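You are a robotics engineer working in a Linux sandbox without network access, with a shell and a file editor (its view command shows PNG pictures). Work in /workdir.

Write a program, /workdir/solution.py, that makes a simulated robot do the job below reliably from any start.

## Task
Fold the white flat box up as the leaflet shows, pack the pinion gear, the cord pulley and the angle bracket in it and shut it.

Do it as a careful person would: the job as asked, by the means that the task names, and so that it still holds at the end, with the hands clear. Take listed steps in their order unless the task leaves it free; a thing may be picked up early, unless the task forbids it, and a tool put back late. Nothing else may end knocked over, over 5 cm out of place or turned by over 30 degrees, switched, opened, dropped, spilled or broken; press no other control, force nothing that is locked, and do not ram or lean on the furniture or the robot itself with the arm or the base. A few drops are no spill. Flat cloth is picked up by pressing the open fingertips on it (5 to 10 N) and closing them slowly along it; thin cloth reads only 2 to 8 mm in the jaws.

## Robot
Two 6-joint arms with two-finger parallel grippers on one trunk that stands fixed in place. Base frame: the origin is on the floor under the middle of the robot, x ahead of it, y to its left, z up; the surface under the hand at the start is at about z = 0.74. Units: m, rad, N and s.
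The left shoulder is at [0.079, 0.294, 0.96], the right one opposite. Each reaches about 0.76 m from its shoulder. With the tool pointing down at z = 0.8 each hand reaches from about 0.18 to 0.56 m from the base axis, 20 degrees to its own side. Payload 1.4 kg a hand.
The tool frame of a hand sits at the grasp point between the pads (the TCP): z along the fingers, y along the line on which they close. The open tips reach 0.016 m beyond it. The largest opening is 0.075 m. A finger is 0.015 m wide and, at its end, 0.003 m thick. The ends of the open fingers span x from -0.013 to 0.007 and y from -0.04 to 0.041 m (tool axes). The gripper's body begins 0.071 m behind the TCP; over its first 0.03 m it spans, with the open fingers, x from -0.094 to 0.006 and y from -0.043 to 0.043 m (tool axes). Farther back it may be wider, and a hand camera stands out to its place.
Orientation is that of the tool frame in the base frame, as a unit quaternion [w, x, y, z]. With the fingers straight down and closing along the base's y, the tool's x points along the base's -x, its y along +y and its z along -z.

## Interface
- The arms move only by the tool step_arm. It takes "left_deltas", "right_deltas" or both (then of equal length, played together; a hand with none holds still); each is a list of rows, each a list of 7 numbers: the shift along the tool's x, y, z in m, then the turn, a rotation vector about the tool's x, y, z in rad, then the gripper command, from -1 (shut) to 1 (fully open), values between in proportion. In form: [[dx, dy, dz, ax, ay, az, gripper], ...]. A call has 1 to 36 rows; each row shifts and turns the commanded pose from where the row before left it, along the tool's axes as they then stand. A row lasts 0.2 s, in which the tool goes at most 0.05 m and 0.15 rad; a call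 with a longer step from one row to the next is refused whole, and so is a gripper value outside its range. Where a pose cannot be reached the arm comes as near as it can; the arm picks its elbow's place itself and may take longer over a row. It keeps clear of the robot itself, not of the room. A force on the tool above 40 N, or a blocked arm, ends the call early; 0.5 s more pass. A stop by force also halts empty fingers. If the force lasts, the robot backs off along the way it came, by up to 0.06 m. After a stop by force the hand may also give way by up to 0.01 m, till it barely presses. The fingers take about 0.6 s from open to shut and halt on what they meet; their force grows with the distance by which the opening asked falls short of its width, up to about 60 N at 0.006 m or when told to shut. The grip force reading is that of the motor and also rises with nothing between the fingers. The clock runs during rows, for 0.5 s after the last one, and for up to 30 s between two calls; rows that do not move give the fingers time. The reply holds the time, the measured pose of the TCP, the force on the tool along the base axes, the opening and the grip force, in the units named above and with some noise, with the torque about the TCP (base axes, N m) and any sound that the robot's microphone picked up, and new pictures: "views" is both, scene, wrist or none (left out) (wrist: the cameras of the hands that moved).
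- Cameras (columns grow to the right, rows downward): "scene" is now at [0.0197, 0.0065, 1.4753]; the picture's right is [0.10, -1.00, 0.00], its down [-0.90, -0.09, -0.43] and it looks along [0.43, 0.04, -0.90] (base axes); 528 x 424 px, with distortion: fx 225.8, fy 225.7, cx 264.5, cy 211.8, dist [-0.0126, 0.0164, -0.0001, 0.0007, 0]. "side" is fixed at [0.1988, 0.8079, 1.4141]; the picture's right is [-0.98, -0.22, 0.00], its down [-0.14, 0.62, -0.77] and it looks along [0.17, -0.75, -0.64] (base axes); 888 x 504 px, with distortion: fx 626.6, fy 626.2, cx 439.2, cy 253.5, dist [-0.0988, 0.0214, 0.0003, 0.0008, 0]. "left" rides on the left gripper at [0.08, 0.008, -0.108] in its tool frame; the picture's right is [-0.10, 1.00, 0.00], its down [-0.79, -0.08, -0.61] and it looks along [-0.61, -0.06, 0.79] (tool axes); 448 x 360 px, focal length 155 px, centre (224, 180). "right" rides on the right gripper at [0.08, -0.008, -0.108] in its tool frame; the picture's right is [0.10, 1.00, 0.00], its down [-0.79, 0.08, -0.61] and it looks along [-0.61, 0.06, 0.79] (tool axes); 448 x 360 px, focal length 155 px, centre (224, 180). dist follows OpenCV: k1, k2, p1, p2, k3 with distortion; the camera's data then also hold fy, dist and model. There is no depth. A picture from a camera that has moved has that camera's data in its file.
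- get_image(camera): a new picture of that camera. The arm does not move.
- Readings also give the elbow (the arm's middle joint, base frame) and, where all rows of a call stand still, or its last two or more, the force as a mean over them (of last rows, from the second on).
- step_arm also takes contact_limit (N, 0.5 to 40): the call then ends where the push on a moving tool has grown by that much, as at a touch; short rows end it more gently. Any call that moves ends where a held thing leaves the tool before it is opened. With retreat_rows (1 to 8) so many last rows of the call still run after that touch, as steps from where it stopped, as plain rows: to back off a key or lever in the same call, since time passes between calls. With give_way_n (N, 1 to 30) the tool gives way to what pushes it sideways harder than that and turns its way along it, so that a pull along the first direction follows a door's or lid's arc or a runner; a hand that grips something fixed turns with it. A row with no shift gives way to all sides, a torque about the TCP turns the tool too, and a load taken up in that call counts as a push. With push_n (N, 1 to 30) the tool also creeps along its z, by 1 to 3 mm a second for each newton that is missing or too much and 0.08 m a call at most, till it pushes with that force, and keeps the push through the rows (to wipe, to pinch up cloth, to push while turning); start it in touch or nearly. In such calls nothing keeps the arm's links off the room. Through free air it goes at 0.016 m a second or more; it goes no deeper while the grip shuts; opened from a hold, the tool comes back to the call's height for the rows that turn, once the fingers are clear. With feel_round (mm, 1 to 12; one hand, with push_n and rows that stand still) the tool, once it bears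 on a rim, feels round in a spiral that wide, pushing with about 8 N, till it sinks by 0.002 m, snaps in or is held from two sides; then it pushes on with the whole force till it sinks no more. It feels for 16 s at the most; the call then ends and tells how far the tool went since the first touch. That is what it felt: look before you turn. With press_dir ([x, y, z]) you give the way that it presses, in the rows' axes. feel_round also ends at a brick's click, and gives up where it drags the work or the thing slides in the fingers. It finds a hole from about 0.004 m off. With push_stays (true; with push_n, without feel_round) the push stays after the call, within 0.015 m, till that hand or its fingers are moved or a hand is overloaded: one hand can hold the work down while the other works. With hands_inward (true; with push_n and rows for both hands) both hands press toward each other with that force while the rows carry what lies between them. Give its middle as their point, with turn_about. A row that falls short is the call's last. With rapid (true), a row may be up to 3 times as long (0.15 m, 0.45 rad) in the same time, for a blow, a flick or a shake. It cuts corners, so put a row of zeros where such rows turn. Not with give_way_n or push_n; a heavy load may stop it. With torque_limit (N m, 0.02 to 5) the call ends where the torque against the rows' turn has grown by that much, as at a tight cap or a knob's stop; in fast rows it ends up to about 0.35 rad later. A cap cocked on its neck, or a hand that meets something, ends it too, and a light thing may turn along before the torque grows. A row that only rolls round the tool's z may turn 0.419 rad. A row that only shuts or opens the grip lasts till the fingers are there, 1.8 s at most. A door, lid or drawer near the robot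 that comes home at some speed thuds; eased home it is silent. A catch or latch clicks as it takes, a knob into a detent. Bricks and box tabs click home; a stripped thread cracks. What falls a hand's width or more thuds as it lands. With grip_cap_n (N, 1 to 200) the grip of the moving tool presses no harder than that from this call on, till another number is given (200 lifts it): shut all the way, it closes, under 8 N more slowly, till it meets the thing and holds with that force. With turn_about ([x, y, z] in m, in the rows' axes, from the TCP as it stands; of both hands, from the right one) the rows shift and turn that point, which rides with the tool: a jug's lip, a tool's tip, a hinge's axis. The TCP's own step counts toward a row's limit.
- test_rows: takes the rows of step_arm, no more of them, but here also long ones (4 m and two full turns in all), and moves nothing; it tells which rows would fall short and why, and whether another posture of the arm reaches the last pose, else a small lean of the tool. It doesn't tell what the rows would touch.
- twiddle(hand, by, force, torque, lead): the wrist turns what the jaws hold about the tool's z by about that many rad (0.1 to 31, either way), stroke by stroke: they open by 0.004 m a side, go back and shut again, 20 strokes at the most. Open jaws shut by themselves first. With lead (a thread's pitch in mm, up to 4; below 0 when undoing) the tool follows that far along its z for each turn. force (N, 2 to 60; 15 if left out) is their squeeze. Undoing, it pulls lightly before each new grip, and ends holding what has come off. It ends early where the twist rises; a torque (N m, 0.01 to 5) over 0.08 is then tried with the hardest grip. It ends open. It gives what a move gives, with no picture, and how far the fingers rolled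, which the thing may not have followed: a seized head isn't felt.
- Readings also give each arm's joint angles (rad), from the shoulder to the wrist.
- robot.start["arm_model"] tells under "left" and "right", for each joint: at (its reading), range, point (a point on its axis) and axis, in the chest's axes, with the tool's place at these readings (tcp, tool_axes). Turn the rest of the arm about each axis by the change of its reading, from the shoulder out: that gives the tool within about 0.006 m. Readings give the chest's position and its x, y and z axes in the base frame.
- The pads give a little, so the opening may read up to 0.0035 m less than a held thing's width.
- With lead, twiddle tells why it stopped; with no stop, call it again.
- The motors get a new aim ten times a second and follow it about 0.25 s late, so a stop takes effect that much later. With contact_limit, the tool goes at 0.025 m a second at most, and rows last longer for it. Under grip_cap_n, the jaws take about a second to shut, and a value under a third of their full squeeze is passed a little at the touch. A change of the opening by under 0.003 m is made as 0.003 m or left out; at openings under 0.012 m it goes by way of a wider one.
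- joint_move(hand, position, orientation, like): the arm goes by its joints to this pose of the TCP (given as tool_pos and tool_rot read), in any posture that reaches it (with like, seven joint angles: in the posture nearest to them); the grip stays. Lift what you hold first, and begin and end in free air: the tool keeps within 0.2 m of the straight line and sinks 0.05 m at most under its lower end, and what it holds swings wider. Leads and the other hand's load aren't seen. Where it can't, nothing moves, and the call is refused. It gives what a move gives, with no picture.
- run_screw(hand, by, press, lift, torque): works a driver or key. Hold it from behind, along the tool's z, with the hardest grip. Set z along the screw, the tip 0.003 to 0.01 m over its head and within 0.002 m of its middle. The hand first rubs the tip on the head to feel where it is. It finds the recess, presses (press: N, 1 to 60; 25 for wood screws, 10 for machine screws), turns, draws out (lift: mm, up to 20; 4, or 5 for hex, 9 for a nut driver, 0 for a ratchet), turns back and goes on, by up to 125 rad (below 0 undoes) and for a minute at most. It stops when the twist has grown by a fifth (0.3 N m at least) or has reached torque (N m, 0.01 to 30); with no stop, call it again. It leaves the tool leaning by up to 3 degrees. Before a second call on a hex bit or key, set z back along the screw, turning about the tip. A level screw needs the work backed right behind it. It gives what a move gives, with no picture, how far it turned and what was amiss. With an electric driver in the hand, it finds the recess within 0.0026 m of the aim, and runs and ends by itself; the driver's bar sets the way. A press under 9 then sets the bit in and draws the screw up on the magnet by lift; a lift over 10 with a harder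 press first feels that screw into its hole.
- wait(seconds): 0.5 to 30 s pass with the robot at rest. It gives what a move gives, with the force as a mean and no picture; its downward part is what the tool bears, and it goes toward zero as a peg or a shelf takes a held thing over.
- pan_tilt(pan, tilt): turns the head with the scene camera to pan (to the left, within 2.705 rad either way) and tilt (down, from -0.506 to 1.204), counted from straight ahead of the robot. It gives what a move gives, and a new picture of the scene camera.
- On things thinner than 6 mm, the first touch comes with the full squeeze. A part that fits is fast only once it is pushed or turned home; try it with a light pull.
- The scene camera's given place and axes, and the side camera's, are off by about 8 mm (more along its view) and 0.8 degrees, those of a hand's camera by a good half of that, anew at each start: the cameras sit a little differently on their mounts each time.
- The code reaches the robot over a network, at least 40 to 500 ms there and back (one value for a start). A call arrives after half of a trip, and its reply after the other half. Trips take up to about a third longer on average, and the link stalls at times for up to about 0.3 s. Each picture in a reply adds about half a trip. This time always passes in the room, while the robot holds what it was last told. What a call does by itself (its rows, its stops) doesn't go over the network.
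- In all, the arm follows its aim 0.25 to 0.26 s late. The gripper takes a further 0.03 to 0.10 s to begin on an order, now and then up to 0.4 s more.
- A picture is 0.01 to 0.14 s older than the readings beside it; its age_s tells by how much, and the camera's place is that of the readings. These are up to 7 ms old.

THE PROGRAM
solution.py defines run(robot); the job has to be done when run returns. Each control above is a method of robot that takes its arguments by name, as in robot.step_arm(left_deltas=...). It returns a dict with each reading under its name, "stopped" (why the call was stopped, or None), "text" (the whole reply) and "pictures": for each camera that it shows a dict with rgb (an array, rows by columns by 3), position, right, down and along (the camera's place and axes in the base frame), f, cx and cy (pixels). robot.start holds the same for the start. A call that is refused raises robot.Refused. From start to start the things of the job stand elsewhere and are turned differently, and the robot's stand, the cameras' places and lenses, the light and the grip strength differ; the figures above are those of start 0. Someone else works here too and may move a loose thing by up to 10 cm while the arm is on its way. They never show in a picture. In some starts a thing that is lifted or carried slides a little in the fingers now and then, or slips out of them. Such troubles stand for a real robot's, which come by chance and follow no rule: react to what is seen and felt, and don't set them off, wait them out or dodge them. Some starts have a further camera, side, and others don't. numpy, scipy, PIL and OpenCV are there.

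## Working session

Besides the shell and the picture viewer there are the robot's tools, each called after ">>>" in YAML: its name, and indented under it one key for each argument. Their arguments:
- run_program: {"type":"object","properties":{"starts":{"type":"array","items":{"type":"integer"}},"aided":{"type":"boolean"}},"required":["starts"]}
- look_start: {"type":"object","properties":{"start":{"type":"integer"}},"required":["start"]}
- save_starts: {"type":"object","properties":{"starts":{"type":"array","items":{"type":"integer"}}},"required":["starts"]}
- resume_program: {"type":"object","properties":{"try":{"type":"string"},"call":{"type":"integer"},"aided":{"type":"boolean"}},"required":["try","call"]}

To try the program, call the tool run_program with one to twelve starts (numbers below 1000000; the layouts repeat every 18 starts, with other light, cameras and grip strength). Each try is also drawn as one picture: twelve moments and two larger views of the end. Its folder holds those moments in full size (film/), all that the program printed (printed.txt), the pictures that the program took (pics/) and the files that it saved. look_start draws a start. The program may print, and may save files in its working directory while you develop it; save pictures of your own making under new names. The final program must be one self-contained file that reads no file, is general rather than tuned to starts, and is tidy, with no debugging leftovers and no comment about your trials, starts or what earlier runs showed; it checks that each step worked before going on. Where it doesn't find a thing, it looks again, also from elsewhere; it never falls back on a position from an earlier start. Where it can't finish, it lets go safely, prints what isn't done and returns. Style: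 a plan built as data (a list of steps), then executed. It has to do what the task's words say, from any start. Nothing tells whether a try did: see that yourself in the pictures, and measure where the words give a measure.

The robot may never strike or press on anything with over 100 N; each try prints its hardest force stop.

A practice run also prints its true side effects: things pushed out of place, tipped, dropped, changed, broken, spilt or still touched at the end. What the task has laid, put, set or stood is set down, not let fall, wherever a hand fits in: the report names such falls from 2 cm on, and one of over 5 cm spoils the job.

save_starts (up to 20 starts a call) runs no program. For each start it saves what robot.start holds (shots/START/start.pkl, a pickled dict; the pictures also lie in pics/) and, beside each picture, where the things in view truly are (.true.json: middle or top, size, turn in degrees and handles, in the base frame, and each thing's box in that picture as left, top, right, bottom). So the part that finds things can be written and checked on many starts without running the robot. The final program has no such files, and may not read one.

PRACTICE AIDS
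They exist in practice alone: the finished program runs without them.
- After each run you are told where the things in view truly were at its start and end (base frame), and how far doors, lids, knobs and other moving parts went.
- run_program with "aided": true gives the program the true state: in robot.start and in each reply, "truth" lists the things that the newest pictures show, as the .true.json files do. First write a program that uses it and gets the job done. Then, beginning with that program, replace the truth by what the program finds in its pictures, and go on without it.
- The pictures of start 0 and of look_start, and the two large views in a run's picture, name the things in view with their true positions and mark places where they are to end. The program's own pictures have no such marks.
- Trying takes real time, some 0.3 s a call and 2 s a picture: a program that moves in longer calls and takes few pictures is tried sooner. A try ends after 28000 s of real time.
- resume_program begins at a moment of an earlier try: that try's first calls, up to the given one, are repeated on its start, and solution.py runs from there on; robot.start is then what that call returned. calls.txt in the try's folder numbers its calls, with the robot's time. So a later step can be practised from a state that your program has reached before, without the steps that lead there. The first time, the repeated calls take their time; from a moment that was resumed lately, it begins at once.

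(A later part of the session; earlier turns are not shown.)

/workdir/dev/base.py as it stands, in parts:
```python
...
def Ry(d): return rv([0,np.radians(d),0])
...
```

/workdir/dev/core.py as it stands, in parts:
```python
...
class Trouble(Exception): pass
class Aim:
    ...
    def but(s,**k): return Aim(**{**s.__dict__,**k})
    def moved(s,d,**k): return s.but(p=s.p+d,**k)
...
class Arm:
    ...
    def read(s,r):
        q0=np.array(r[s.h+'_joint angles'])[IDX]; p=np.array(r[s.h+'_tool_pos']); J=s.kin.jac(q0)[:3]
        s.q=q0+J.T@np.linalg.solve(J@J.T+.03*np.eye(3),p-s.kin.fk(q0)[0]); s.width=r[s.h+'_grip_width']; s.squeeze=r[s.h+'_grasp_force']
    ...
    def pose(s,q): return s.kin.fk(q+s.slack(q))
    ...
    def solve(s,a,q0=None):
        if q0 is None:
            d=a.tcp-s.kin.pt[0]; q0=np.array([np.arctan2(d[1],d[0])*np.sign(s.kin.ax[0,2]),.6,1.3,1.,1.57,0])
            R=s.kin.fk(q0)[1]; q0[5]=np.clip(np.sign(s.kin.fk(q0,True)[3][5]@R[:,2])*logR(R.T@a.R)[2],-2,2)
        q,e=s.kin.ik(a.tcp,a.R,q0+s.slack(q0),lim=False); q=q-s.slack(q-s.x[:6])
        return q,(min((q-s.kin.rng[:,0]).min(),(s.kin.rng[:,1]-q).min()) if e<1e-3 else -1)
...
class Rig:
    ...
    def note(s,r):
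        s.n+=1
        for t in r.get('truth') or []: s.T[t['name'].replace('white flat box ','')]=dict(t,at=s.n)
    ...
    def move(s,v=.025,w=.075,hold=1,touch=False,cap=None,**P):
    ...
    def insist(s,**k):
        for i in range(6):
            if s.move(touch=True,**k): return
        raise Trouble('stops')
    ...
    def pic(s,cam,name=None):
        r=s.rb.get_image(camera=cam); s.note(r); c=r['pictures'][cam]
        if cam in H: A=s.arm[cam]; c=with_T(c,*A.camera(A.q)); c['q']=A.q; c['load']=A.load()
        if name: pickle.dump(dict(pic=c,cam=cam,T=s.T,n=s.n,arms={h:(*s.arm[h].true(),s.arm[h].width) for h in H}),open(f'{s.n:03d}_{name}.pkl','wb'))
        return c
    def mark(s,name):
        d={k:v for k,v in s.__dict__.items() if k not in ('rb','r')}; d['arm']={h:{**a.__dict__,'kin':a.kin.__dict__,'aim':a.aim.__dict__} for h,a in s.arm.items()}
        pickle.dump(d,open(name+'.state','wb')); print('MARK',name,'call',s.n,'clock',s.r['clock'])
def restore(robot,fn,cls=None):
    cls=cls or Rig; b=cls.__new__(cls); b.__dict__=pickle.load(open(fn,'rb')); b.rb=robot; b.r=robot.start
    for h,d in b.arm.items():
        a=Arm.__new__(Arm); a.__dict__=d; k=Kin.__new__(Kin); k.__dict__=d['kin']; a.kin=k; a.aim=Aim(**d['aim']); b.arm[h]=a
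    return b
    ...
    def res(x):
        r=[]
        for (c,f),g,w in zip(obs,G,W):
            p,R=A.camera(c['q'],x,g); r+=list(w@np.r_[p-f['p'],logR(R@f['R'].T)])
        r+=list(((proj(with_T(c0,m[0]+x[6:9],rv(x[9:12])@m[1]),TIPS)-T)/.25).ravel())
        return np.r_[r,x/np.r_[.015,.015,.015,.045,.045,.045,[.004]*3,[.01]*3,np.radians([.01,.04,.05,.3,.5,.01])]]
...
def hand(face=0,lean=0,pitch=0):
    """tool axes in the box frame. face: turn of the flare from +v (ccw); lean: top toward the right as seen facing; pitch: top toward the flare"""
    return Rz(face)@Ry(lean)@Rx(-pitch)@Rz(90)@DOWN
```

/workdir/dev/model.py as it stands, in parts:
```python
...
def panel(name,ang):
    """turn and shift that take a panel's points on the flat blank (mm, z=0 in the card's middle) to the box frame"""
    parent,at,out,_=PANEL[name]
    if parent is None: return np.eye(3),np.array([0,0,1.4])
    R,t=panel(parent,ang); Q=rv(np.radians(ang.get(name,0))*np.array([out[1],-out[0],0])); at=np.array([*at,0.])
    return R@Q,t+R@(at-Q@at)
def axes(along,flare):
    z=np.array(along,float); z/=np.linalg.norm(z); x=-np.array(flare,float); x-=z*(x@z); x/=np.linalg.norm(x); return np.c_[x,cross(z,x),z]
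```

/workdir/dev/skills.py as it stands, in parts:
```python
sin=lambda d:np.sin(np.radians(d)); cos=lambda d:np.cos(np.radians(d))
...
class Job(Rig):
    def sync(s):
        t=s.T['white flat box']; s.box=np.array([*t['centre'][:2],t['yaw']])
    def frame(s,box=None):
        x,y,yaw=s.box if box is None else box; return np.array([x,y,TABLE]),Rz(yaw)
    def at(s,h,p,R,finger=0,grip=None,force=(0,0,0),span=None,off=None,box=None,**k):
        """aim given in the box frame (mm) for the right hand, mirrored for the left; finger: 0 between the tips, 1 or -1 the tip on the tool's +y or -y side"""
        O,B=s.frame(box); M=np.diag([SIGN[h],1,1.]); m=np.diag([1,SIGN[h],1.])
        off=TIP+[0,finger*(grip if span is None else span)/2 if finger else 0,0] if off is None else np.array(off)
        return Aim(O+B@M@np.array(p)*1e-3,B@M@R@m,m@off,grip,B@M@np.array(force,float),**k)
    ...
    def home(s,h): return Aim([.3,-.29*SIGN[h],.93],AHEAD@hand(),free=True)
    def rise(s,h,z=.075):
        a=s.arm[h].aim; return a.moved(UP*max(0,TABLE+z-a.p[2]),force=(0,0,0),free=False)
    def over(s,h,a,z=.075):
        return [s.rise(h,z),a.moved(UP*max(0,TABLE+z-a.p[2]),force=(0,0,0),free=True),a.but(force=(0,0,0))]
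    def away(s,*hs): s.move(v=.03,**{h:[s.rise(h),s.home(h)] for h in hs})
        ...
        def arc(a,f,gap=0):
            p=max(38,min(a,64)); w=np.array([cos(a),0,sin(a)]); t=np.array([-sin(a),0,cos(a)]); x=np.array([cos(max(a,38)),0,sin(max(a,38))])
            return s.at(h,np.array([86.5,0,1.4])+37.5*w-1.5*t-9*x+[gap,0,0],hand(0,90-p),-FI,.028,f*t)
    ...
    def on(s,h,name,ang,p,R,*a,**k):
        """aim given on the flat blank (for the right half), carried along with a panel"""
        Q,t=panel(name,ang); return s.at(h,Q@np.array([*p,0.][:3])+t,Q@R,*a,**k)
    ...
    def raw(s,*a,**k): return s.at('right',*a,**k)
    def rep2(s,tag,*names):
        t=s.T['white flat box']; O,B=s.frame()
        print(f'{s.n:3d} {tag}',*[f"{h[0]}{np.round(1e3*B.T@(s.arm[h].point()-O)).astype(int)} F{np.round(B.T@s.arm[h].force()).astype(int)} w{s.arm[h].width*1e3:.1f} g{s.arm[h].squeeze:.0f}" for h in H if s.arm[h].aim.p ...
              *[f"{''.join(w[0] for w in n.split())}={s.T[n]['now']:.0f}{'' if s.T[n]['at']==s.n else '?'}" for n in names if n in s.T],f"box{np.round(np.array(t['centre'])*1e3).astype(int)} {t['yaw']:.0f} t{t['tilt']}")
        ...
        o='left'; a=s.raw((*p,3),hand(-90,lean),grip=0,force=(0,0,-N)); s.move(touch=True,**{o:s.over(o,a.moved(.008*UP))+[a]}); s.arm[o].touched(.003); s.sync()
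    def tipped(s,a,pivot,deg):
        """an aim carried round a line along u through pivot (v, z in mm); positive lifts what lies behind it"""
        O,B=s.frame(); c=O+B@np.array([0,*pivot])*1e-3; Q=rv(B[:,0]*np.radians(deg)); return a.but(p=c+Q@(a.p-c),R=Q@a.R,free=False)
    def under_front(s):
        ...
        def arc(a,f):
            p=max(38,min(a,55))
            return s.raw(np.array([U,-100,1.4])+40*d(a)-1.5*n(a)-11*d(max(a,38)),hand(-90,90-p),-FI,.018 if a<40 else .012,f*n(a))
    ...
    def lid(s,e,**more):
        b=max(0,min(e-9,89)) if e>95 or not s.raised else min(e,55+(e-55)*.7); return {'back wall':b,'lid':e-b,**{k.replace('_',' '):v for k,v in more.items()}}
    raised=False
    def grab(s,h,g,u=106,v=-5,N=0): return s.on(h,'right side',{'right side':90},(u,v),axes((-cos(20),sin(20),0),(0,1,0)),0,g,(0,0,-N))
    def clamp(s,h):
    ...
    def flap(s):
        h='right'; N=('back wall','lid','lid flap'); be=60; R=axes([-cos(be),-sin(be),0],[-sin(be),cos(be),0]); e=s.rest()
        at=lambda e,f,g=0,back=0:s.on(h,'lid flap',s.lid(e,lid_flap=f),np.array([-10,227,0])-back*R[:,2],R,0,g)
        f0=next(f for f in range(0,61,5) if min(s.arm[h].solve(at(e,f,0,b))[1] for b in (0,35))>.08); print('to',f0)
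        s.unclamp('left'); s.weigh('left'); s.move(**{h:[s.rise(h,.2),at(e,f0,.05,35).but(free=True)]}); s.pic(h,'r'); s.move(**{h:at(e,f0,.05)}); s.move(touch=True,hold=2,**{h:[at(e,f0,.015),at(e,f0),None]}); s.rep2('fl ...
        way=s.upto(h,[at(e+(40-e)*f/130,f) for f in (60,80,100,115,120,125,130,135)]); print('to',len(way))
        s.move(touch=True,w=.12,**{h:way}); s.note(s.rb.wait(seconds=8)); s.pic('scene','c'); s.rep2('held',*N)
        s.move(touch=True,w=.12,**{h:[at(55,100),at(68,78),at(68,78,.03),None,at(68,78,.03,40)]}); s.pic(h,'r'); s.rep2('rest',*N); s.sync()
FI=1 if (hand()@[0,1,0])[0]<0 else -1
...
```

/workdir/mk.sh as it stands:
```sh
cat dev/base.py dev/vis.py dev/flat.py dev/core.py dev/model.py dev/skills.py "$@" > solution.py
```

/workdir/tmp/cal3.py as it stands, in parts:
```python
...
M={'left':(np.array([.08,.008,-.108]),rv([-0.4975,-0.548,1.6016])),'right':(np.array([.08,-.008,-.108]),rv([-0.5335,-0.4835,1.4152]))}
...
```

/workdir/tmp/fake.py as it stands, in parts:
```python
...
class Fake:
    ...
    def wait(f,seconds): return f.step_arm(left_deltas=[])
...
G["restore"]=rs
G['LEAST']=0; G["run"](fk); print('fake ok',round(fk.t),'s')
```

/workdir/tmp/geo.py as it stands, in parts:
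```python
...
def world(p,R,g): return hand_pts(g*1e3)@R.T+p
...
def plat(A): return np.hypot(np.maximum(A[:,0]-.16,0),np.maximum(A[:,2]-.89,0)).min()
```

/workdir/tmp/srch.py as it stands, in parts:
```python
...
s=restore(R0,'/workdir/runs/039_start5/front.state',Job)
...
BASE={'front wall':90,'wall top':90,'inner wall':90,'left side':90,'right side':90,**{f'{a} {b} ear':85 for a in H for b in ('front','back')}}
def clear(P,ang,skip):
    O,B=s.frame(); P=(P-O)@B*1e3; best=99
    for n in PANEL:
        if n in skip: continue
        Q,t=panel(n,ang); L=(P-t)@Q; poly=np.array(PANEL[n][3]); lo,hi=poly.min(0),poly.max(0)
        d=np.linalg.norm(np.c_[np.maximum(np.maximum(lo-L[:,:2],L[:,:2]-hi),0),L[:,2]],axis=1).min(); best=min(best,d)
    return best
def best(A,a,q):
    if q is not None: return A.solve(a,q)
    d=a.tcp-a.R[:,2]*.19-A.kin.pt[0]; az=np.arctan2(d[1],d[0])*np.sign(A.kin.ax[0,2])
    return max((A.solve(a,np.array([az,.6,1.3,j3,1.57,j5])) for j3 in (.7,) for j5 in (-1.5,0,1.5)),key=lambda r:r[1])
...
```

View /workdir/tmp/a.png

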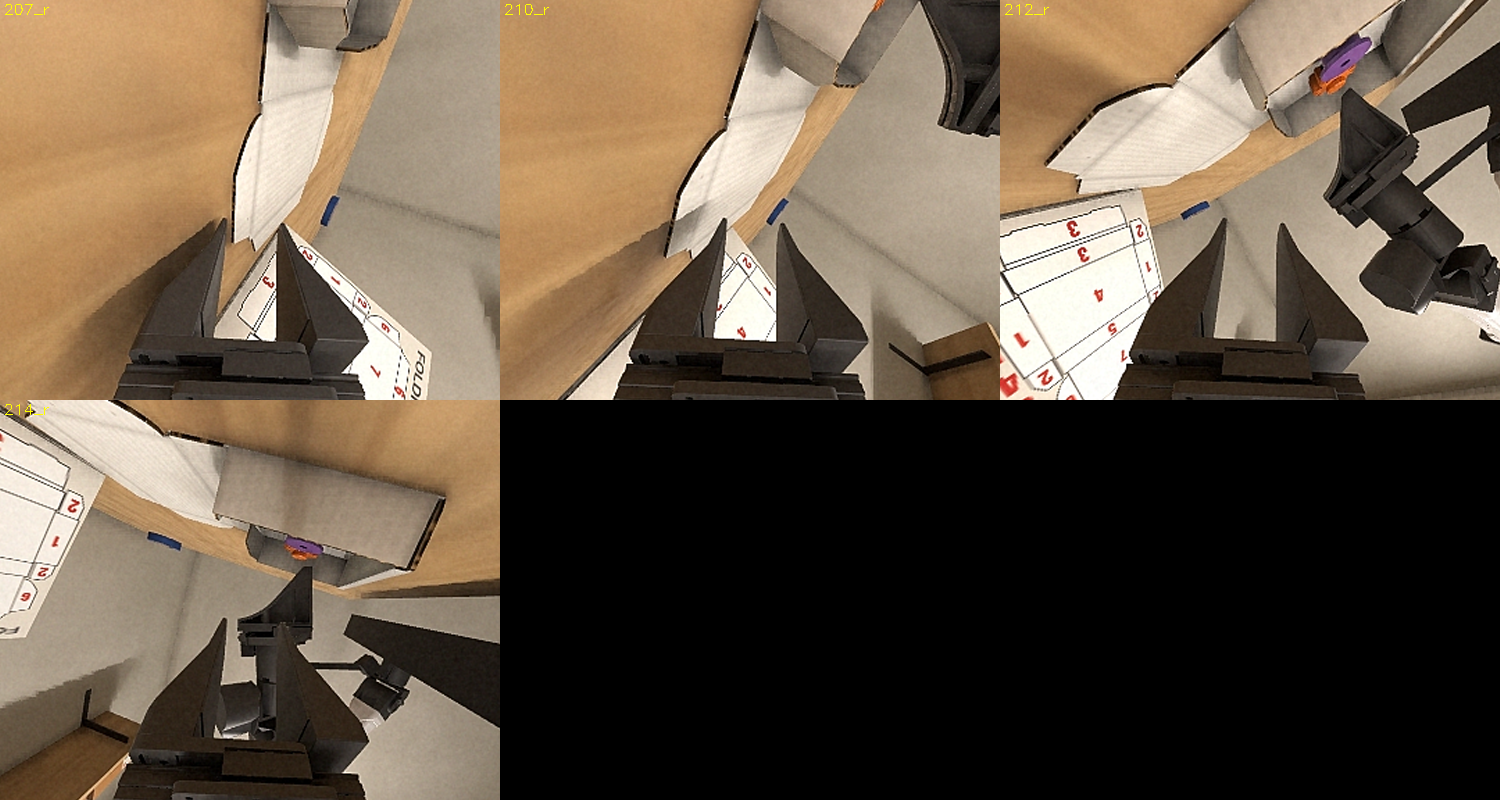

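View /workdir/runs/040_start5/film.png

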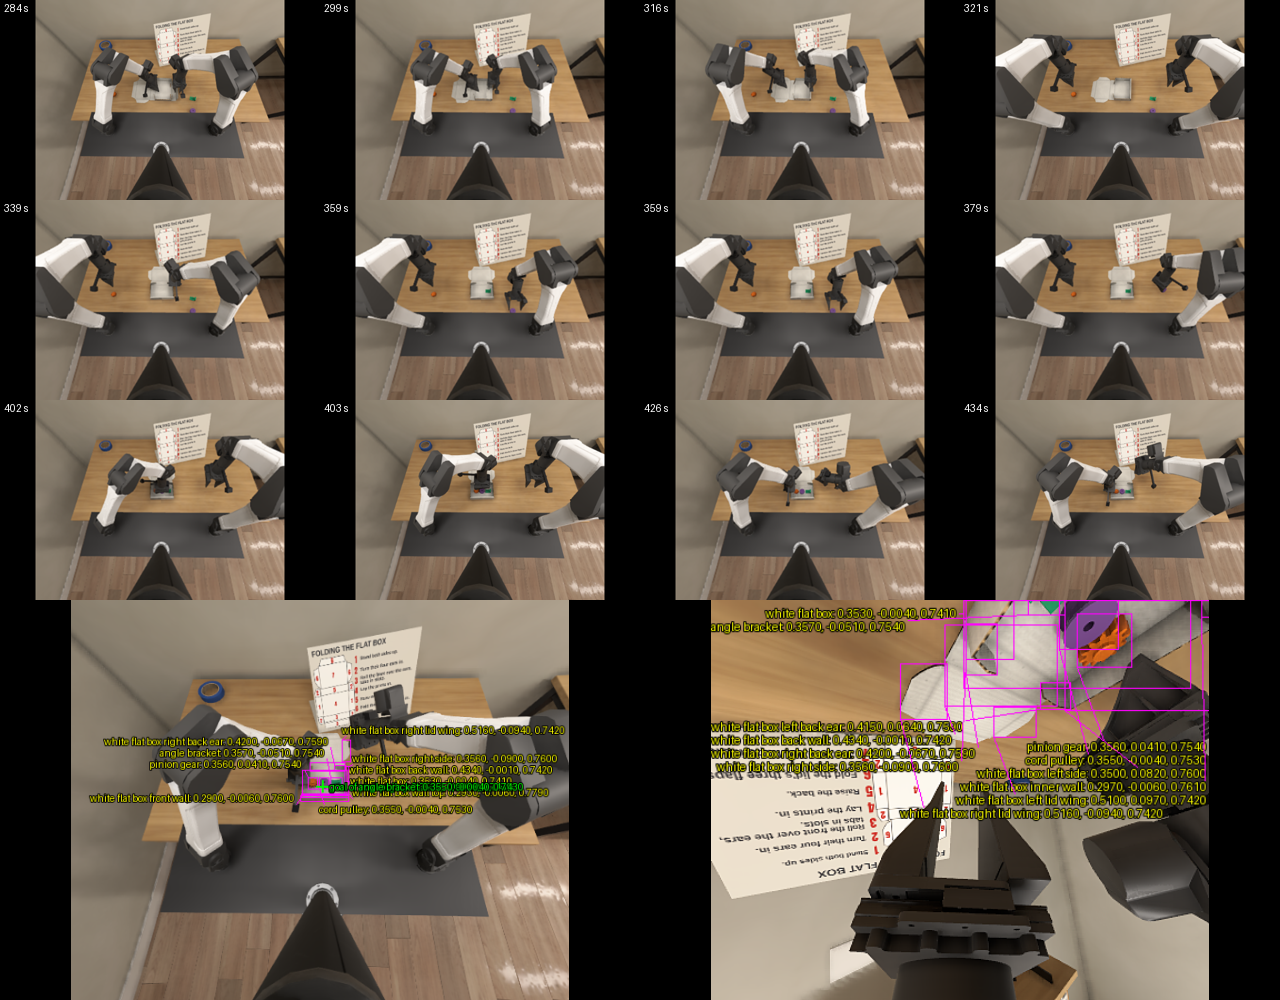

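```bash
cd /workdir
cat > tmp/s3.py <<'E'
exec(open('/workdir/tmp/srch.py').read())
s.box=np.array(FACING); s.raised=True; L=s.arm['left']; A=s.arm['right']
for hold in ((55,-35),(62,-42)):
  a=s.at('left',(hold[0],-59.3,14),hand(90,0,hold[1]),grip=0); q,m=best(L,a,None); W=geo.world(*L.pose(q),0.009); print(hold,m,geo.plat(W),W[:,2].min(),best(L,s.tipped(a,(-64,0),10),None)[1])
  for be in (50,60):
    for u in (-30,0,25):
        R=axes([-cos(be),-sin(be),0],[-sin(be),cos(be),0]); q=None; st=[]
        for e,f in ((62,25),(48,90),(40,120),(30,140),(25,145),(22,150)):
            ang={**BASE,**s.lid(e,lid_flap=f,right_lid_wing=65)}
            a=s.on('right','lid flap',ang,(u,229),R,0,0); q,m=best(A,a,q); P=geo.world(*A.pose(q),0); st.append('%5.2f/%3d/%3d/%2d'%(m,geo.gap(P,W)*1e3,geo.plat(P)*1e3,clear(P[20:],ang,['lid flap'])))
            if m<0:q=None
        print(be,'%3d'%u,*st)
for le,pi in ((25,-35),(20,-30),(25,-20)):
  a=s.at('right',(50,-59.5,40),hand(90,-le,pi),grip=.004); q,m=best(A,a,None); W=geo.world(*A.pose(q),.004); print('fence',le,pi,m,geo.plat(W),np.round(a.R[:,2],2),np.round(a.R[:,1],2))
  for ln in (30,40):
    st=[];q=None
    for e in (60,75,90,110,130,150,165,180):
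        ang={**BASE,**s.lid(e,lid_flap=88,right_lid_wing=65,left_lid_wing=65)}; Q,t=panel('lid',ang); p=Q@[30,196,-8]+t
        a=s.at('left',p,hand(0,ln),grip=0); q,m=best(L,a,q); P=geo.world(*L.pose(q),0); st.append('%5.2f/%3d/%2d/%2d'%(m,geo.gap(P,W)*1e3,clear(P,ang,[]),clear(W,ang,['wall top','front wall','inner wall','right front ear'])))
    print(ln,*st)
E
python3 tmp/s3.py
```

```text
(55, -35) 0.7316406442439334 0.09459189166377055 0.7510574911057735 0.5744236194204912
50 -30  0.57/139/300/19  0.90/ 40/194/18  0.40/ 31/144/14  0.12/ 53/154/ 8  0.11/ 58/160/ 6  0.06/ 62/163/ 1
50   0  0.59/150/300/19  0.87/ 53/194/18  0.35/ 45/144/14  0.06/ 61/154/ 8  0.05/ 68/160/ 6  0.00/ 71/163/ 1
50  25  0.58/156/300/19  0.84/ 67/194/18  0.31/ 63/144/14  0.01/ 77/154/ 2  0.01/ 83/160/ 0 -0.05/ 85/163/ 0
60 -30 -1.00/135/300/19  0.93/ 38/191/20  0.50/ 14/132/15  0.19/ 22/142/ 9  0.18/ 27/148/ 4  0.12/ 28/151/ 1
60   0  0.32/147/303/20  0.90/ 43/191/20  0.43/ 34/132/15  0.12/ 48/142/ 9  0.11/ 52/148/ 8  0.05/ 54/151/ 3
60  25  0.37/153/303/20  0.87/ 56/191/20  0.39/ 45/132/15  0.06/ 62/142/ 9  0.05/ 69/148/ 7 -0.00/ 72/151/ 0
(62, -42) 0.6423809389408652 0.09459127883484517 0.7505814963621407 0.4869390183332576
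50 -30  0.57/148/300/19  0.90/ 51/194/18  0.40/ 41/144/14  0.12/ 58/154/ 8  0.11/ 66/160/ 6  0.06/ 68/163/ 1
50   0  0.59/155/300/19  0.87/ 65/194/18  0.35/ 59/144/14  0.06/ 76/154/ 8  0.05/ 82/160/ 6  0.00/ 84/163/ 1
50  25  0.58/164/300/19  0.84/ 81/194/18  0.31/ 78/144/14  0.01/ 94/154/ 2  0.01/100/160/ 0 -0.05/102/163/ 0
60 -30 -1.00/143/300/19  0.93/ 41/191/20  0.50/ 32/132/15  0.19/ 39/142/ 9  0.18/ 43/148/ 4  0.12/ 45/151/ 1
60   0  0.32/153/303/20  0.90/ 55/191/20  0.43/ 44/132/15  0.12/ 62/142/ 9  0.11/ 69/148/ 8  0.05/ 71/151/ 3
60  25  0.37/162/303/20  0.87/ 67/191/20  0.39/ 59/132/15  0.06/ 76/142/ 9  0.05/ 82/148/ 7 -0.00/ 84/151/ 0
fence 25 -35 0.3497264814872314 0.03594437662883286 [ 0.35  0.57 -0.74] [-0.91  0.   -0.42]
30  0.41/154/ 0/25  0.51/142/ 0/25  0.60/130/ 2/25  0.72/118/ 2/25  0.85/ 92/ 3/25  0.99/ 77/ 4/ 5  1.07/ 68/ 5/ 0  1.06/ 62/ 6/ 1
40  0.59/164/ 0/25  0.67/151/ 0/25  0.76/140/ 2/25  0.88/118/ 2/25  0.89/ 92/ 2/25  0.89/ 79/ 3/ 5  0.90/ 78/ 5/ 0  0.90/ 75/ 6/ 1
fence 20 -30 0.472561417721586 0.04845332779861061 [ 0.3   0.5  -0.81] [-0.94  0.   -0.34]
30  0.41/139/ 0/27  0.51/128/ 0/27  0.60/119/ 2/27  0.72/103/ 2/27  0.85/ 79/ 3/22  0.99/ 62/ 4/ 3  1.07/ 52/ 5/ 0  1.06/ 49/ 6/ 1
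40  0.59/149/ 0/27  0.67/137/ 0/27  0.76/128/ 2/27  0.88/105/ 2/27  0.89/ 80/ 2/22  0.89/ 68/ 3/ 3  0.90/ 65/ 5/ 0  0.90/ 63/ 6/ 1
fence 25 -20 0.5535199353767246 0.038538834489832 [ 0.4   0.34 -0.85] [-0.91  0.   -0.42]
30  0.41/137/ 0/29  0.51/125/ 0/29  0.60/110/ 2/29  0.72/ 94/ 2/29  0.85/ 74/ 3/27  0.99/ 55/ 4/ 8  1.07/ 42/ 5/ 0  1.06/ 41/ 6/ 2
40  0.59/143/ 0/29  0.67/131/ 0/29  0.76/119/ 2/29  0.88/103/ 2/29  0.89/ 77/ 2/27  0.89/ 60/ 3/ 8  0.90/ 53/ 5/ 0  0.90/ 53/ 6/ 2
```

```bash
cd /workdir; cat > tmp/s3.py <<'E'
exec(open('/workdir/tmp/srch.py').read())
s.raised=True; L=s.arm['left']; A=s.arm['right']; res=[]
for box in itertools.product((.36,.385),(0,.04,.08),(-105,-90,-75,-60)):
  s.box=np.array(box)
  a=s.at('left',(62,-59.3,14),hand(90,0,-42),grip=0); q,ml=best(L,a,None); W=geo.world(*L.pose(q),0.009)
  for be in (50,60):
    for u in (-20,):
        R=axes([-cos(be),-sin(be),0],[-sin(be),cos(be),0]); q=None; st=[]; M=[ml]
        for e,f in ((62,20),(48,90),(35,125),(24,148)):
            ang={**BASE,**s.lid(e,lid_flap=f,right_lid_wing=65)}
            a=s.on('right','lid flap',ang,(u,229),R,0,0); q,m=best(A,a,q); P=geo.world(*A.pose(q),0); st.append('%5.2f:%d/%3d/%3d'%(m,np.argmin(np.minimum(q-A.kin.rng[:,0],A.kin.rng[:,1]-q)),geo.gap(P,W)*1e3,geo.plat(P)*1e3)); M.append(m)
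            if m<0:q=None
        res.append((round(min(M),2),box,be,u,round(ml,2),*st))
for r in sorted(res)[::-1][:14]: print(*r)
for r in res[:8]: print(*r)
E
python3 tmp/s3.py
```

```text
0.25 (0.385, 0.08, -105) 50 -20 0.4  0.47:2/151/310  1.09:5/ 54/201  0.56:3/ 55/160  0.25:3/ 70/169
0.19 (0.36, 0.08, -105) 50 -20 0.42  0.73:3/151/285  1.11:5/ 54/180  0.51:3/ 55/135  0.19:3/ 70/144
0.19 (0.36, 0.04, -105) 60 -20 0.6  0.36:3/151/294  1.13:5/ 45/182  0.57:3/ 43/135  0.19:3/ 53/143
0.15 (0.385, 0.04, -105) 50 -20 0.56  0.64:3/151/310  1.05:5/ 54/201  0.47:3/ 55/160  0.15:3/ 70/169
0.09 (0.36, 0, -105) 60 -20 0.76  0.46:3/151/294  1.05:2/ 45/182  0.47:3/ 43/135  0.09:3/ 53/143
0.08 (0.36, 0.04, -105) 50 -20 0.6  0.77:3/151/285  1.04:3/ 54/180  0.41:3/ 55/135  0.08:3/ 70/144
0.06 (0.385, 0, -105) 50 -20 0.72  0.67:3/151/310  1.01:5/ 54/201  0.39:3/ 55/160  0.06:3/ 70/169
0.05 (0.36, 0, -90) 50 -20 0.64  0.37:3/151/308  0.89:5/ 54/194  0.37:3/ 55/152  0.05:3/ 70/161
-0.01 (0.36, 0, -105) 50 -20 0.76  0.78:3/151/285  0.93:2/ 54/180  0.33:3/ 55/135 -0.01:3/ 70/144
-1 (0.385, 0.08, -60) 60 -20 0.36 -1.00:3/ 50/210  0.67:5/ 45/219  0.58:5/ 43/188  0.44:3/ 53/196
-1 (0.385, 0.08, -60) 50 -20 0.36 -1.00:3/ 54/228  0.64:5/ 54/231  0.56:5/ 55/219  0.45:3/ 70/226
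-1 (0.385, 0.08, -75) 60 -20 0.47 -1.00:3/ 80/250  0.82:5/ 45/220  0.66:5/ 43/175  0.40:3/ 53/183
-1 (0.385, 0.08, -75) 50 -20 0.47 -1.00:3/ 89/266  0.80:5/ 54/233  0.64:5/ 55/197  0.37:3/ 70/206
-1 (0.385, 0.08, -90) 60 -20 0.68 -1.00:3/110/273  0.98:5/ 45/212  0.70:3/ 43/165  0.37:3/ 53/174
-0.01 (0.36, 0, -105) 50 -20 0.76  0.78:3/151/285  0.93:2/ 54/180  0.33:3/ 55/135 -0.01:3/ 70/144
0.09 (0.36, 0, -105) 60 -20 0.76  0.46:3/151/294  1.05:2/ 45/182  0.47:3/ 43/135  0.09:3/ 53/143
0.05 (0.36, 0, -90) 50 -20 0.64  0.37:3/151/308  0.89:5/ 54/194  0.37:3/ 55/152  0.05:3/ 70/161
-1 (0.36, 0, -90) 60 -20 0.64 -1.00:3/137/294  0.92:5/ 45/191  0.46:3/ 43/140  0.10:3/ 53/149
-1 (0.36, 0, -75) 50 -20 0.51 -1.00:3/122/284  0.74:5/ 54/211  0.44:3/ 55/172  0.12:3/ 70/181
-1 (0.36, 0, -75) 60 -20 0.51 -1.00:3/110/271  0.77:5/ 45/199  0.48:3/ 43/150  0.13:3/ 53/158
-1 (0.36, 0, -60) 50 -20 0.48 -1.00:3/ 90/247  0.57:5/ 54/207  0.53:5/ 55/194  0.20:3/ 70/201
-1 (0.36, 0, -60) 60 -20 0.48 -1.00:3/ 84/232  0.61:5/ 45/195  0.53:3/ 43/163  0.17:3/ 53/171
```

```bash
cd /workdir; python3 - <<'E'
f='dev/skills.py'; t=open(f).read()
a=t.index("    def grab(s"); b=t.index("FI=1 if")
t=t[:a]+'''    def roll(s,g,z=14,N=0,tilt=0,box=None):
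        """the left jaws round the rolled front"""
        return s.tipped(s.at('left',(60,-59.3,z),hand(90,0,-40),0,g,(0,0,-N),box=box),(-64,0),tilt,box)
    def clasp(s):
        s.move(left=[s.rise('left',.09),s.roll(.032,62).but(free=True),s.roll(.032)]); s.move(touch=True,hold=2,left=[s.roll(.018),s.roll(0),None])
    def unclasp(s): s.move(touch=True,left=[s.roll(0),s.roll(.028),None,s.roll(.028,70),s.home('left')])
    def raise_back(s):
        h,o='right','left'; N=('back wall','lid','right lid wing'); s.raised=False
        def spade(e,f=0,out=0,down=0):
            t=np.clip((e-10)/70,0,1); be=95-33*t; ang=s.lid(e); Q,p=panel('lid',ang); R=Q@Ry(-30+15*t)@axes((-sin(be),-cos(be),0),(-cos(be),sin(be),0))
            return s.raw(Q@[111+out,152+32*t,-down]+p,R,grip=.04,force=f*Q[:,2],off=TIP+[0,-.02,-.017])
        s.clasp(); low=lambda out:spade(0,0,out,-15)
        s.move(touch=True,w=.06,**{o:s.roll(0,N=2,tilt=11),h:s.over(h,low(38),.06)}); s.pic(h,'r'); s.rep2('tilted',*N)
        if s.T['white flat box']['tilt']<5: raise Trouble('tilt')
        s.move(touch=True,**{h:low(0)}); s.move(touch=True,**{o:s.roll(0,N=8,tilt=-2),h:spade(22,1.5)}); s.pic(h,'r'); s.rep2('level',*N)
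        for part in ((40,60),(80,95,106)):
            s.move(touch=True,hold=3,**{h:[spade(e,2) for e in part]}); s.pic(h,'r'); s.rep2(f'up{part[-1]}',*N)
        if s.T['back wall']['now']<50: raise Trouble('back')
        s.raised=True; s.mark('up'); s.fold_wing(h,100,25)
    def wing(s,h,e,w,g=0,back=0):
        R=axes((-sin(62),-cos(62),0),(-cos(62),sin(62),0)); return s.on(h,'right lid wing',s.lid(e,right_lid_wing=w),np.array([93,180,0])-back*R[:,2],R,0,g)
    def fold_wing(s,h,e,w):
        N=('back wall','lid',h+' lid wing')
        s.move(touch=True,hold=2,**{h:[s.wing(h,e,w,.03),s.wing(h,e,w,.012),s.wing(h,e,w),None]}); s.rep2('wing pinched',*N)
        s.move(touch=True,w=.12,hold=3,**{h:[s.wing(h,a,b) for a,b in (((e+95)/2,55),(95,85),(90,115))]}); s.pic('scene','c'); s.rep2('wing turned',*N)
        s.move(touch=True,w=.12,**{h:[s.wing(h,80,85),s.wing(h,68,62),s.wing(h,68,62,.03),None,s.wing(h,68,62,.03,45)]}); s.pic(h,h[0]); s.rep2('wing rest',*N); s.sync()
    def rest(s): return s.T['back wall']['now']+s.T['lid']['now']
    def flap(s):
        h,o='right','left'; N=('back wall','lid','lid flap','right lid wing'); be=54; R=axes([-cos(be),-sin(be),0],[-sin(be),cos(be),0]); e=s.rest(); b0=s.box.copy(); b1=np.array([.385,.06,-88])
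        at=lambda e,f,g=0,back=0,t=0:s.on(h,'lid flap',s.lid(e,lid_flap=f),np.array([-15,228,0])-back*R[:,2],R,0,g,box=b0+(b1-b0)*t)
        held=lambda t:s.roll(0,N=3,box=b0+(b1-b0)*t)
        f0=next(f for f in range(0,61,5) if min(s.arm[h].solve(at(e,f,0,b))[1] for b in (0,35))>.08); print('to',f0)
        s.move(**{h:[s.rise(h,.2),at(e,f0,.05,35).but(free=True)]}); s.pic(h,'r'); s.move(**{h:at(e,f0,.05)}); s.move(touch=True,hold=2,**{h:[at(e,f0,.015),at(e,f0),None]}); s.rep2('flap pinched',*N)
        way=((.85*e,65,.3),(.7*e,100,.7),(32,130,1),(23,151,1))
        s.move(touch=True,w=.12,**{h:[at(a,f,t=t) for a,f,t in way],o:[held(t) for a,f,t in way]}); s.note(s.rb.wait(seconds=10)); s.pic('scene','c'); s.rep2('held',*N)
        way=((40,125,1),(62,100,.5),(70,90,0))
        s.move(touch=True,w=.12,**{h:[at(a,f,t=t) for a,f,t in way]+[at(70,90,.03),None,at(70,90,.03,40)],o:[held(t) for a,f,t in way]}); s.pic(h,'r'); s.rep2('rest',*N); s.sync()
    def fence(s,N=0,back=0,z=40.4,v=-59.5):
        return s.raw((48,v,z),hand(90,-24,-28),grip=.004,force=(0,back,-N),off=TIP+[0,-FI*.0035,0])
    def left_wing(s):
        h='left'; s.unclasp(); s.pic(h,'l'); s.sync(); e=s.rest(); s.move(right=[s.home('right'),s.fence(z=75).but(free=True),s.fence(z=46)]); s.pic('right','r'); s.sync()
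        s.move(touch=True,right=[s.fence(z=43),s.fence(14)]); s.rep2('fence')
        s.move(**{h:[s.rise(h,.15),s.wing(h,e,20,.045,50).but(free=True)]}); s.pic(h,'l'); s.sync(); e=s.rest(); s.move(**{h:s.wing(h,e,20,.045)}); s.fold_wing(h,e,25)
    def close(s):
        h,o='left','right'; N=('back wall','lid','lid flap','left lid wing','right lid wing','left side'); e0=s.rest()
        def push(e,f,out=4,r=194,down=0):
            Q,t=panel('lid',s.lid(e)); return s.at(h,Q@[25,r,-out]+t,hand(0,36),grip=0,force=f*Q[:,2]-down*UP)
        a=push(e0,0,30,180); s.move(**{h:[s.rise(h,.19),a.moved(.08*UP,free=True),a]}); s.pic(o,'r'); s.rep2('behind',*N)
        for part in (((e0,0,10,184),(90,1.2,6,188),(110,2.2)),((130,2.4),(145,2.6)),((158,3.5),),((165,4.5),),((173,6),)):
            s.insist(v=.015,hold=2,**{h:[push(*x) for x in part],o:s.fence(14,2.5*sin(part[-1][0]))}); s.pic(o,'r'); s.rep2(f'lid{part[-1][0]}',*N)
        s.mark('tucked'); s.insist(**{o:[s.fence(),s.fence(z=55,v=-85)]}); s.pic(o,'r'); s.rep2('alone',*N)
        s.insist(hold=3,**{h:push(180,16)}); s.pic(o,'r'); s.rep2('pressed',*N); s.note(s.rb.wait(seconds=8)); s.insist(**{h:[push(180,0),s.rise(h,.12)]}); s.pic(o,'r'); s.rep2('free',*N)
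'''+t[b:]
t=t.replace("def tipped(s,a,pivot,deg):","def tipped(s,a,pivot,deg,box=None):").replace("O,B=s.frame(); c=O+B@np.array([0,*pivot])","O,B=s.frame(box); c=O+B@np.array([0,*pivot])")
open(f,'w').write(t)
E
cat > tmp/e2.py <<'E'
def run(robot):
    s=restore(robot,'/workdir/runs/040_start5/packed.state',Job); s.sync()
    s.raise_back(); s.mark('wing'); s.flap(); s.mark('flap'); s.left_wing(); s.mark('wings'); s.close(); s.away(*H); s.pic('scene','c'); s.rep2('end','back wall','lid','lid flap')
E
sed -i "s/^G\['LEAST'\]=0;/rb=J.raise_back\ndef raiseb(j): j.T['white flat box']['tilt']=9; j.T['back wall']['now']=60; rb(j)\nJ.raise_back=raiseb\nG['LEAST']=0;/" tmp/fake.py
sh mk.sh tmp/e2.py;  python3 tmp/fake.py 5 2>&1 | tail -22; python3 - <<'E'
exec(open('/workdir/tmp/srch.py').read())
s.box=np.array(FACING); a=s.fence(); print(a.R, a.R@a.off-a.R@TIP)
E
```

```text
to 25
tight at call 224 hands/platform/table/commanded [38. 91. 24. 38.] flap 533
tight at call 227 hands/platform/table/commanded [ 7. 75. 38.  7.] flap 535
tight at call 229 hands/platform/table/commanded [ 7. 75. 38.  7.] unclasp 504
tight at call 231 hands/platform/table/commanded [235.  35.  66. 235.] left_wing 539
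tight at call 234 hands/platform/table/commanded [276.  33.  60. 276.] left_wing 540
tight at call 235 hands/platform/table/commanded [212.  31.  57. 212.] left_wing 541
tight at call 237 hands/platform/table/commanded [194.  31.  57. 194.] left_wing 541
tight at call 238 hands/platform/table/commanded [197.  31.  57. 197.] fold_wing 522
tight at call 239 hands/platform/table/commanded [ 3. 31. 57.  3.] fold_wing 523
tight at call 241 hands/platform/table/commanded [11. 31. 57. 11.] fold_wing 524
tight at call 243 hands/platform/table/commanded [151.  31.  57. 151.] close 546
tight at call 245 hands/platform/table/commanded [108.  33.  60.  97.] insist 236
tight at call 247 hands/platform/table/commanded [71. 33. 60. 66.] insist 236
tight at call 249 hands/platform/table/commanded [62. 33. 60. 60.] insist 236
tight at call 251 hands/platform/table/commanded [59. 33. 60. 59.] insist 236
tight at call 253 hands/platform/table/commanded [59. 33. 60. 58.] insist 236
tight at call 255 hands/platform/table/commanded [59. 15. 60. 58.] insist 236
tight at call 257 hands/platform/table/commanded [77. 15. 65. 77.] insist 236
tight at call 260 hands/platform/table/commanded [74. 15. 65. 74.] insist 236
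tight at call 262 hands/platform/table/commanded [76. 23. 95. 76.] away 319
fake ok 97 s
[[ 0.191  -0.9135  0.3591]
 [-0.8829  0.      0.4695]
 [-0.4289 -0.4067 -0.8066]] [0.0032 0.     0.0014]
```

```bash
cd /workdir; python3 - <<'E'
f='dev/skills.py'; t=open(f).read()
a=t.index("    def roll(s"); b=t.index("    def raise_back")
t=t[:a]+'''    def roll(s,g,z=14,N=0,tilt=0,box=None,h='left'):
        """the jaws round the rolled front"""
        return s.tipped(s.at(h,(60,-59.3,z),hand(90,0,-40),0,g,(0,0,-N),box=box),(-64,0),tilt,box)
    def clasp(s,h='left'):
        s.move(**{h:[s.rise(h,.09),s.roll(.032,62,h=h).but(free=True),s.roll(.032,h=h)]}); s.move(touch=True,hold=2,**{h:[s.roll(.018,h=h),s.roll(0,h=h),s.roll(0,N=3,h=h)]})
    def unclasp(s,h='left',home=True): s.move(touch=True,**{h:[s.roll(0,h=h),s.roll(.028,h=h),None,s.roll(.028,70,h=h)]+[s.home(h)]*home})
'''+t[b:]
t=t.replace("way=((40,125,1),(62,100,.5),(70,90,0))","way=((38,122,1),(48,100,.6),(52,89,.3))").replace("[at(70,90,.03),None,at(70,90,.03,40)]","[at(52,89,.03,0,.3),None,at(52,89,.03,34,.3),at(52,89,.03,34,.3).moved([0,-.08,.03])]")
t=t.replace("off=TIP+[0,-FI*.0035,0])","off=TIP+[0,FI*.0035,0])").replace("hand(90,-24,-28)","hand(90,-22,-30)")
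t=t.replace("""e=s.rest(); s.move(right=[s.home('right'),s.fence(z=75).but(free=True),s.fence(z=46)]); s.pic('right','r'); s.sync()
        s.move(touch=True,right=[s.fence(z=43),s.fence(14)]); s.rep2('fence')
""","""s.clasp('right')
""")
t=t.replace("""        a=push(e0,0,30,180); s.move(**{h:[s.rise(h,.19),a.moved(.08*UP,free=True),a]}); s.pic(o,'r'); s.rep2('behind',*N)
""","""        a=push(e0,0,30,180); s.move(**{h:[s.rise(h,.21),a.moved(.09*UP,free=True),a]}); s.unclasp(o,False); s.move(right=[s.fence(z=65),s.fence(z=46)]); s.pic(o,'r'); s.sync()
        s.move(touch=True,right=[s.fence(z=43),s.fence(14)]); s.pic(o,'r'); s.rep2('behind',*N)
""")
t=t.replace("[s.fence(),s.fence(z=55,v=-85)]","[s.fence(),s.fence(z=52,v=-66),s.fence(z=75,v=-66).moved([0,-.05,0])]")
open(f,'w').write(t)
E
sh mk.sh tmp/e2.py;  python3 tmp/fake.py 5 2>&1 | tail -22
```

```text
tight at call 216 hands/platform/table/commanded [24. 75. 36. 24.] fold_wing 523
tight at call 218 hands/platform/table/commanded [41. 89. 36. 41.] fold_wing 524
to 25
tight at call 224 hands/platform/table/commanded [38. 91. 24. 38.] flap 533
tight at call 227 hands/platform/table/commanded [32. 95. 38. 32.] flap 535
Traceback (most recent call last):
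  File "/workdir/tmp/fake.py", line 57, in <module>
    G['LEAST']=0; G["run"](fk); print('fake ok',round(fk.t),'s')
                  ~~~~~~~~^^^^
  File "<string>", line 556, in run
  File "<string>", line 540, in left_wing
UnboundLocalError: cannot access local variable 'e' where it is not associated with a value
```

```bash
cd /workdir; python3 - <<'E'
f='dev/skills.py'; t=open(f).read()
t=t.replace("def roll(s,g,z=14,","def roll(s,g,z=19,").replace("s.at(h,(60,-59.3,z),hand(90,0,-40)","s.at(h,(58,-59.3,z),hand(90,0,-42)")
t=t.replace("(((e+95)/2,55),(95,85),(90,115))","(((e+70)/2,55),(72,85),(66,115))").replace("[s.wing(h,80,85),s.wing(h,68,62),s.wing(h,68,62,.03),None,s.wing(h,68,62,.03,45)]","[s.wing(h,66,85),s.wing(h,66,62),s.wing(h,66,62,.03),None,s.wing(h,66,62,.03,45)]")
t=t.replace("        s.move(**{h:[s.rise(h,.15),s.wing(h,e,20,.045,50)","        e=s.rest(); s.move(**{h:[s.rise(h,.15),s.wing(h,e,20,.045,50)")
t=t.replace("np.array([-15,228,0])","np.array([-3,228,0])").replace("[.385,.06,-88]","[.385,.07,-88]")
open(f,'w').write(t)
E
sh mk.sh tmp/e2.py;  python3 tmp/fake.py 5 2>&1 | tail -22
```

```text
tight at call 216 hands/platform/table/commanded [34. 89. 40. 34.] fold_wing 523
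to 25
tight at call 227 hands/platform/table/commanded [40. 95. 41. 40.] flap 535
tight at call 237 hands/platform/table/commanded [32. 93. 41. 32.] fold_wing 523
fake ok 99 s
```

```bash
cd /workdir; cat > tmp/s3.py <<'E'
exec(open('/workdir/tmp/srch.py').read())
s.box=np.array(FACING); s.raised=True; L=s.arm['left']; A=s.arm['right']
q,m=best(L,s.roll(0),None); W=geo.world(*L.pose(q),.009)
for be in (45,52,62,75):
  for v in (170,186):
    R=axes((-sin(be),-cos(be),0),(-cos(be),sin(be),0)); q=None; st=[]
    for e,w in ((100,25),(62,15),(80,55),(72,85),(66,105),(66,115),(50,115),(85,115)):
        ang={**BASE,**s.lid(e,right_lid_wing=w)}
        a=s.on('right','right lid wing',ang,(93,v),R,0,0); q,m=best(A,a,q); P=geo.world(*A.pose(q),0); st.append('%5.2f/%3d/%3d/%2d'%(m,geo.gap(P,W)*1e3,geo.plat(P)*1e3,clear(P[20:],ang,['right lid wing'])))
        if m<0:q=None
    print(be,v,*st)
E
python3 tmp/s3.py
```

```text
45 170  0.64/130/152/ 7  0.46/190/267/ 7  0.98/138/134/ 7  1.11/110/140/ 5  0.69/ 72/164/ 0  0.51/ 47/170/ 2 -1.00/ 68/210/ 2  0.86/ 30/107/ 2
45 186  0.65/136/149/ 8  0.37/192/274/ 8  1.02/144/140/ 9  1.05/118/150/ 9  0.63/ 80/175/ 5  0.44/ 56/181/ 3 -1.00/ 78/213/ 9  0.86/ 37/111/ 3
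52 170  0.54/138/148/12  0.65/190/258/11  0.83/137/127/12  1.12/104/127/12  0.85/ 62/148/ 8  0.64/ 39/155/ 4  0.05/ 59/210/ 4  0.74/ 23/103/ 4
52 186  0.55/142/152/12  0.57/192/265/11  0.87/144/131/12  1.17/112/135/12  0.79/ 70/159/10  0.58/ 46/165/ 9 -1.00/ 67/212/12  0.74/ 28/104/ 9
62 170  0.42/144/126/16  0.55/190/246/16  0.63/136/122/16  0.92/ 98/116/17  0.94/ 55/133/15  0.83/ 28/140/13  0.40/ 43/188/13  0.57/ 26/101/13
62 186  0.43/143/132/16  0.55/193/254/16  0.67/141/125/16  0.96/104/121/17  0.94/ 59/141/15  0.78/ 34/147/13  0.31/ 52/200/13  0.57/ 21/102/13
75 170  0.14/145/113/22  0.40/190/230/22  0.43/136/112/22  0.69/ 89/112/23  0.76/ 52/125/20  0.63/ 27/131/18  0.72/ 28/166/18  0.34/ 29/ 78/16
75 186  0.22/143/113/22  0.40/193/238/22  0.45/138/124/22  0.73/ 96/117/23  0.76/ 52/131/20  0.63/ 25/138/18  0.67/ 37/177/18  0.35/ 32/ 89/18
```

```bash
cd /workdir; python3 - <<'E'
f='dev/skills.py'; t=open(f).read()
t=t.replace("R=axes((-sin(62),-cos(62),0),(-cos(62),sin(62),0)); return s.on(h,'right lid wing'","R=axes((-sin(56),-cos(56),0),(-cos(56),sin(56),0)); return s.on(h,'right lid wing'").replace("np.array([93,180,0])","np.array([94,182,0])")
t=t.replace("(72,85),(66,115))","(70,85),(61,112))").replace("s.wing(h,66,","s.wing(h,62,")
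open(f,'w').write(t)
E
sh mk.sh tmp/e2.py;  python3 tmp/fake.py 5 2>&1 | tail -22
```

```text
to 25
tight at call 227 hands/platform/table/commanded [40. 95. 41. 40.] flap 535
fake ok 98 s
```

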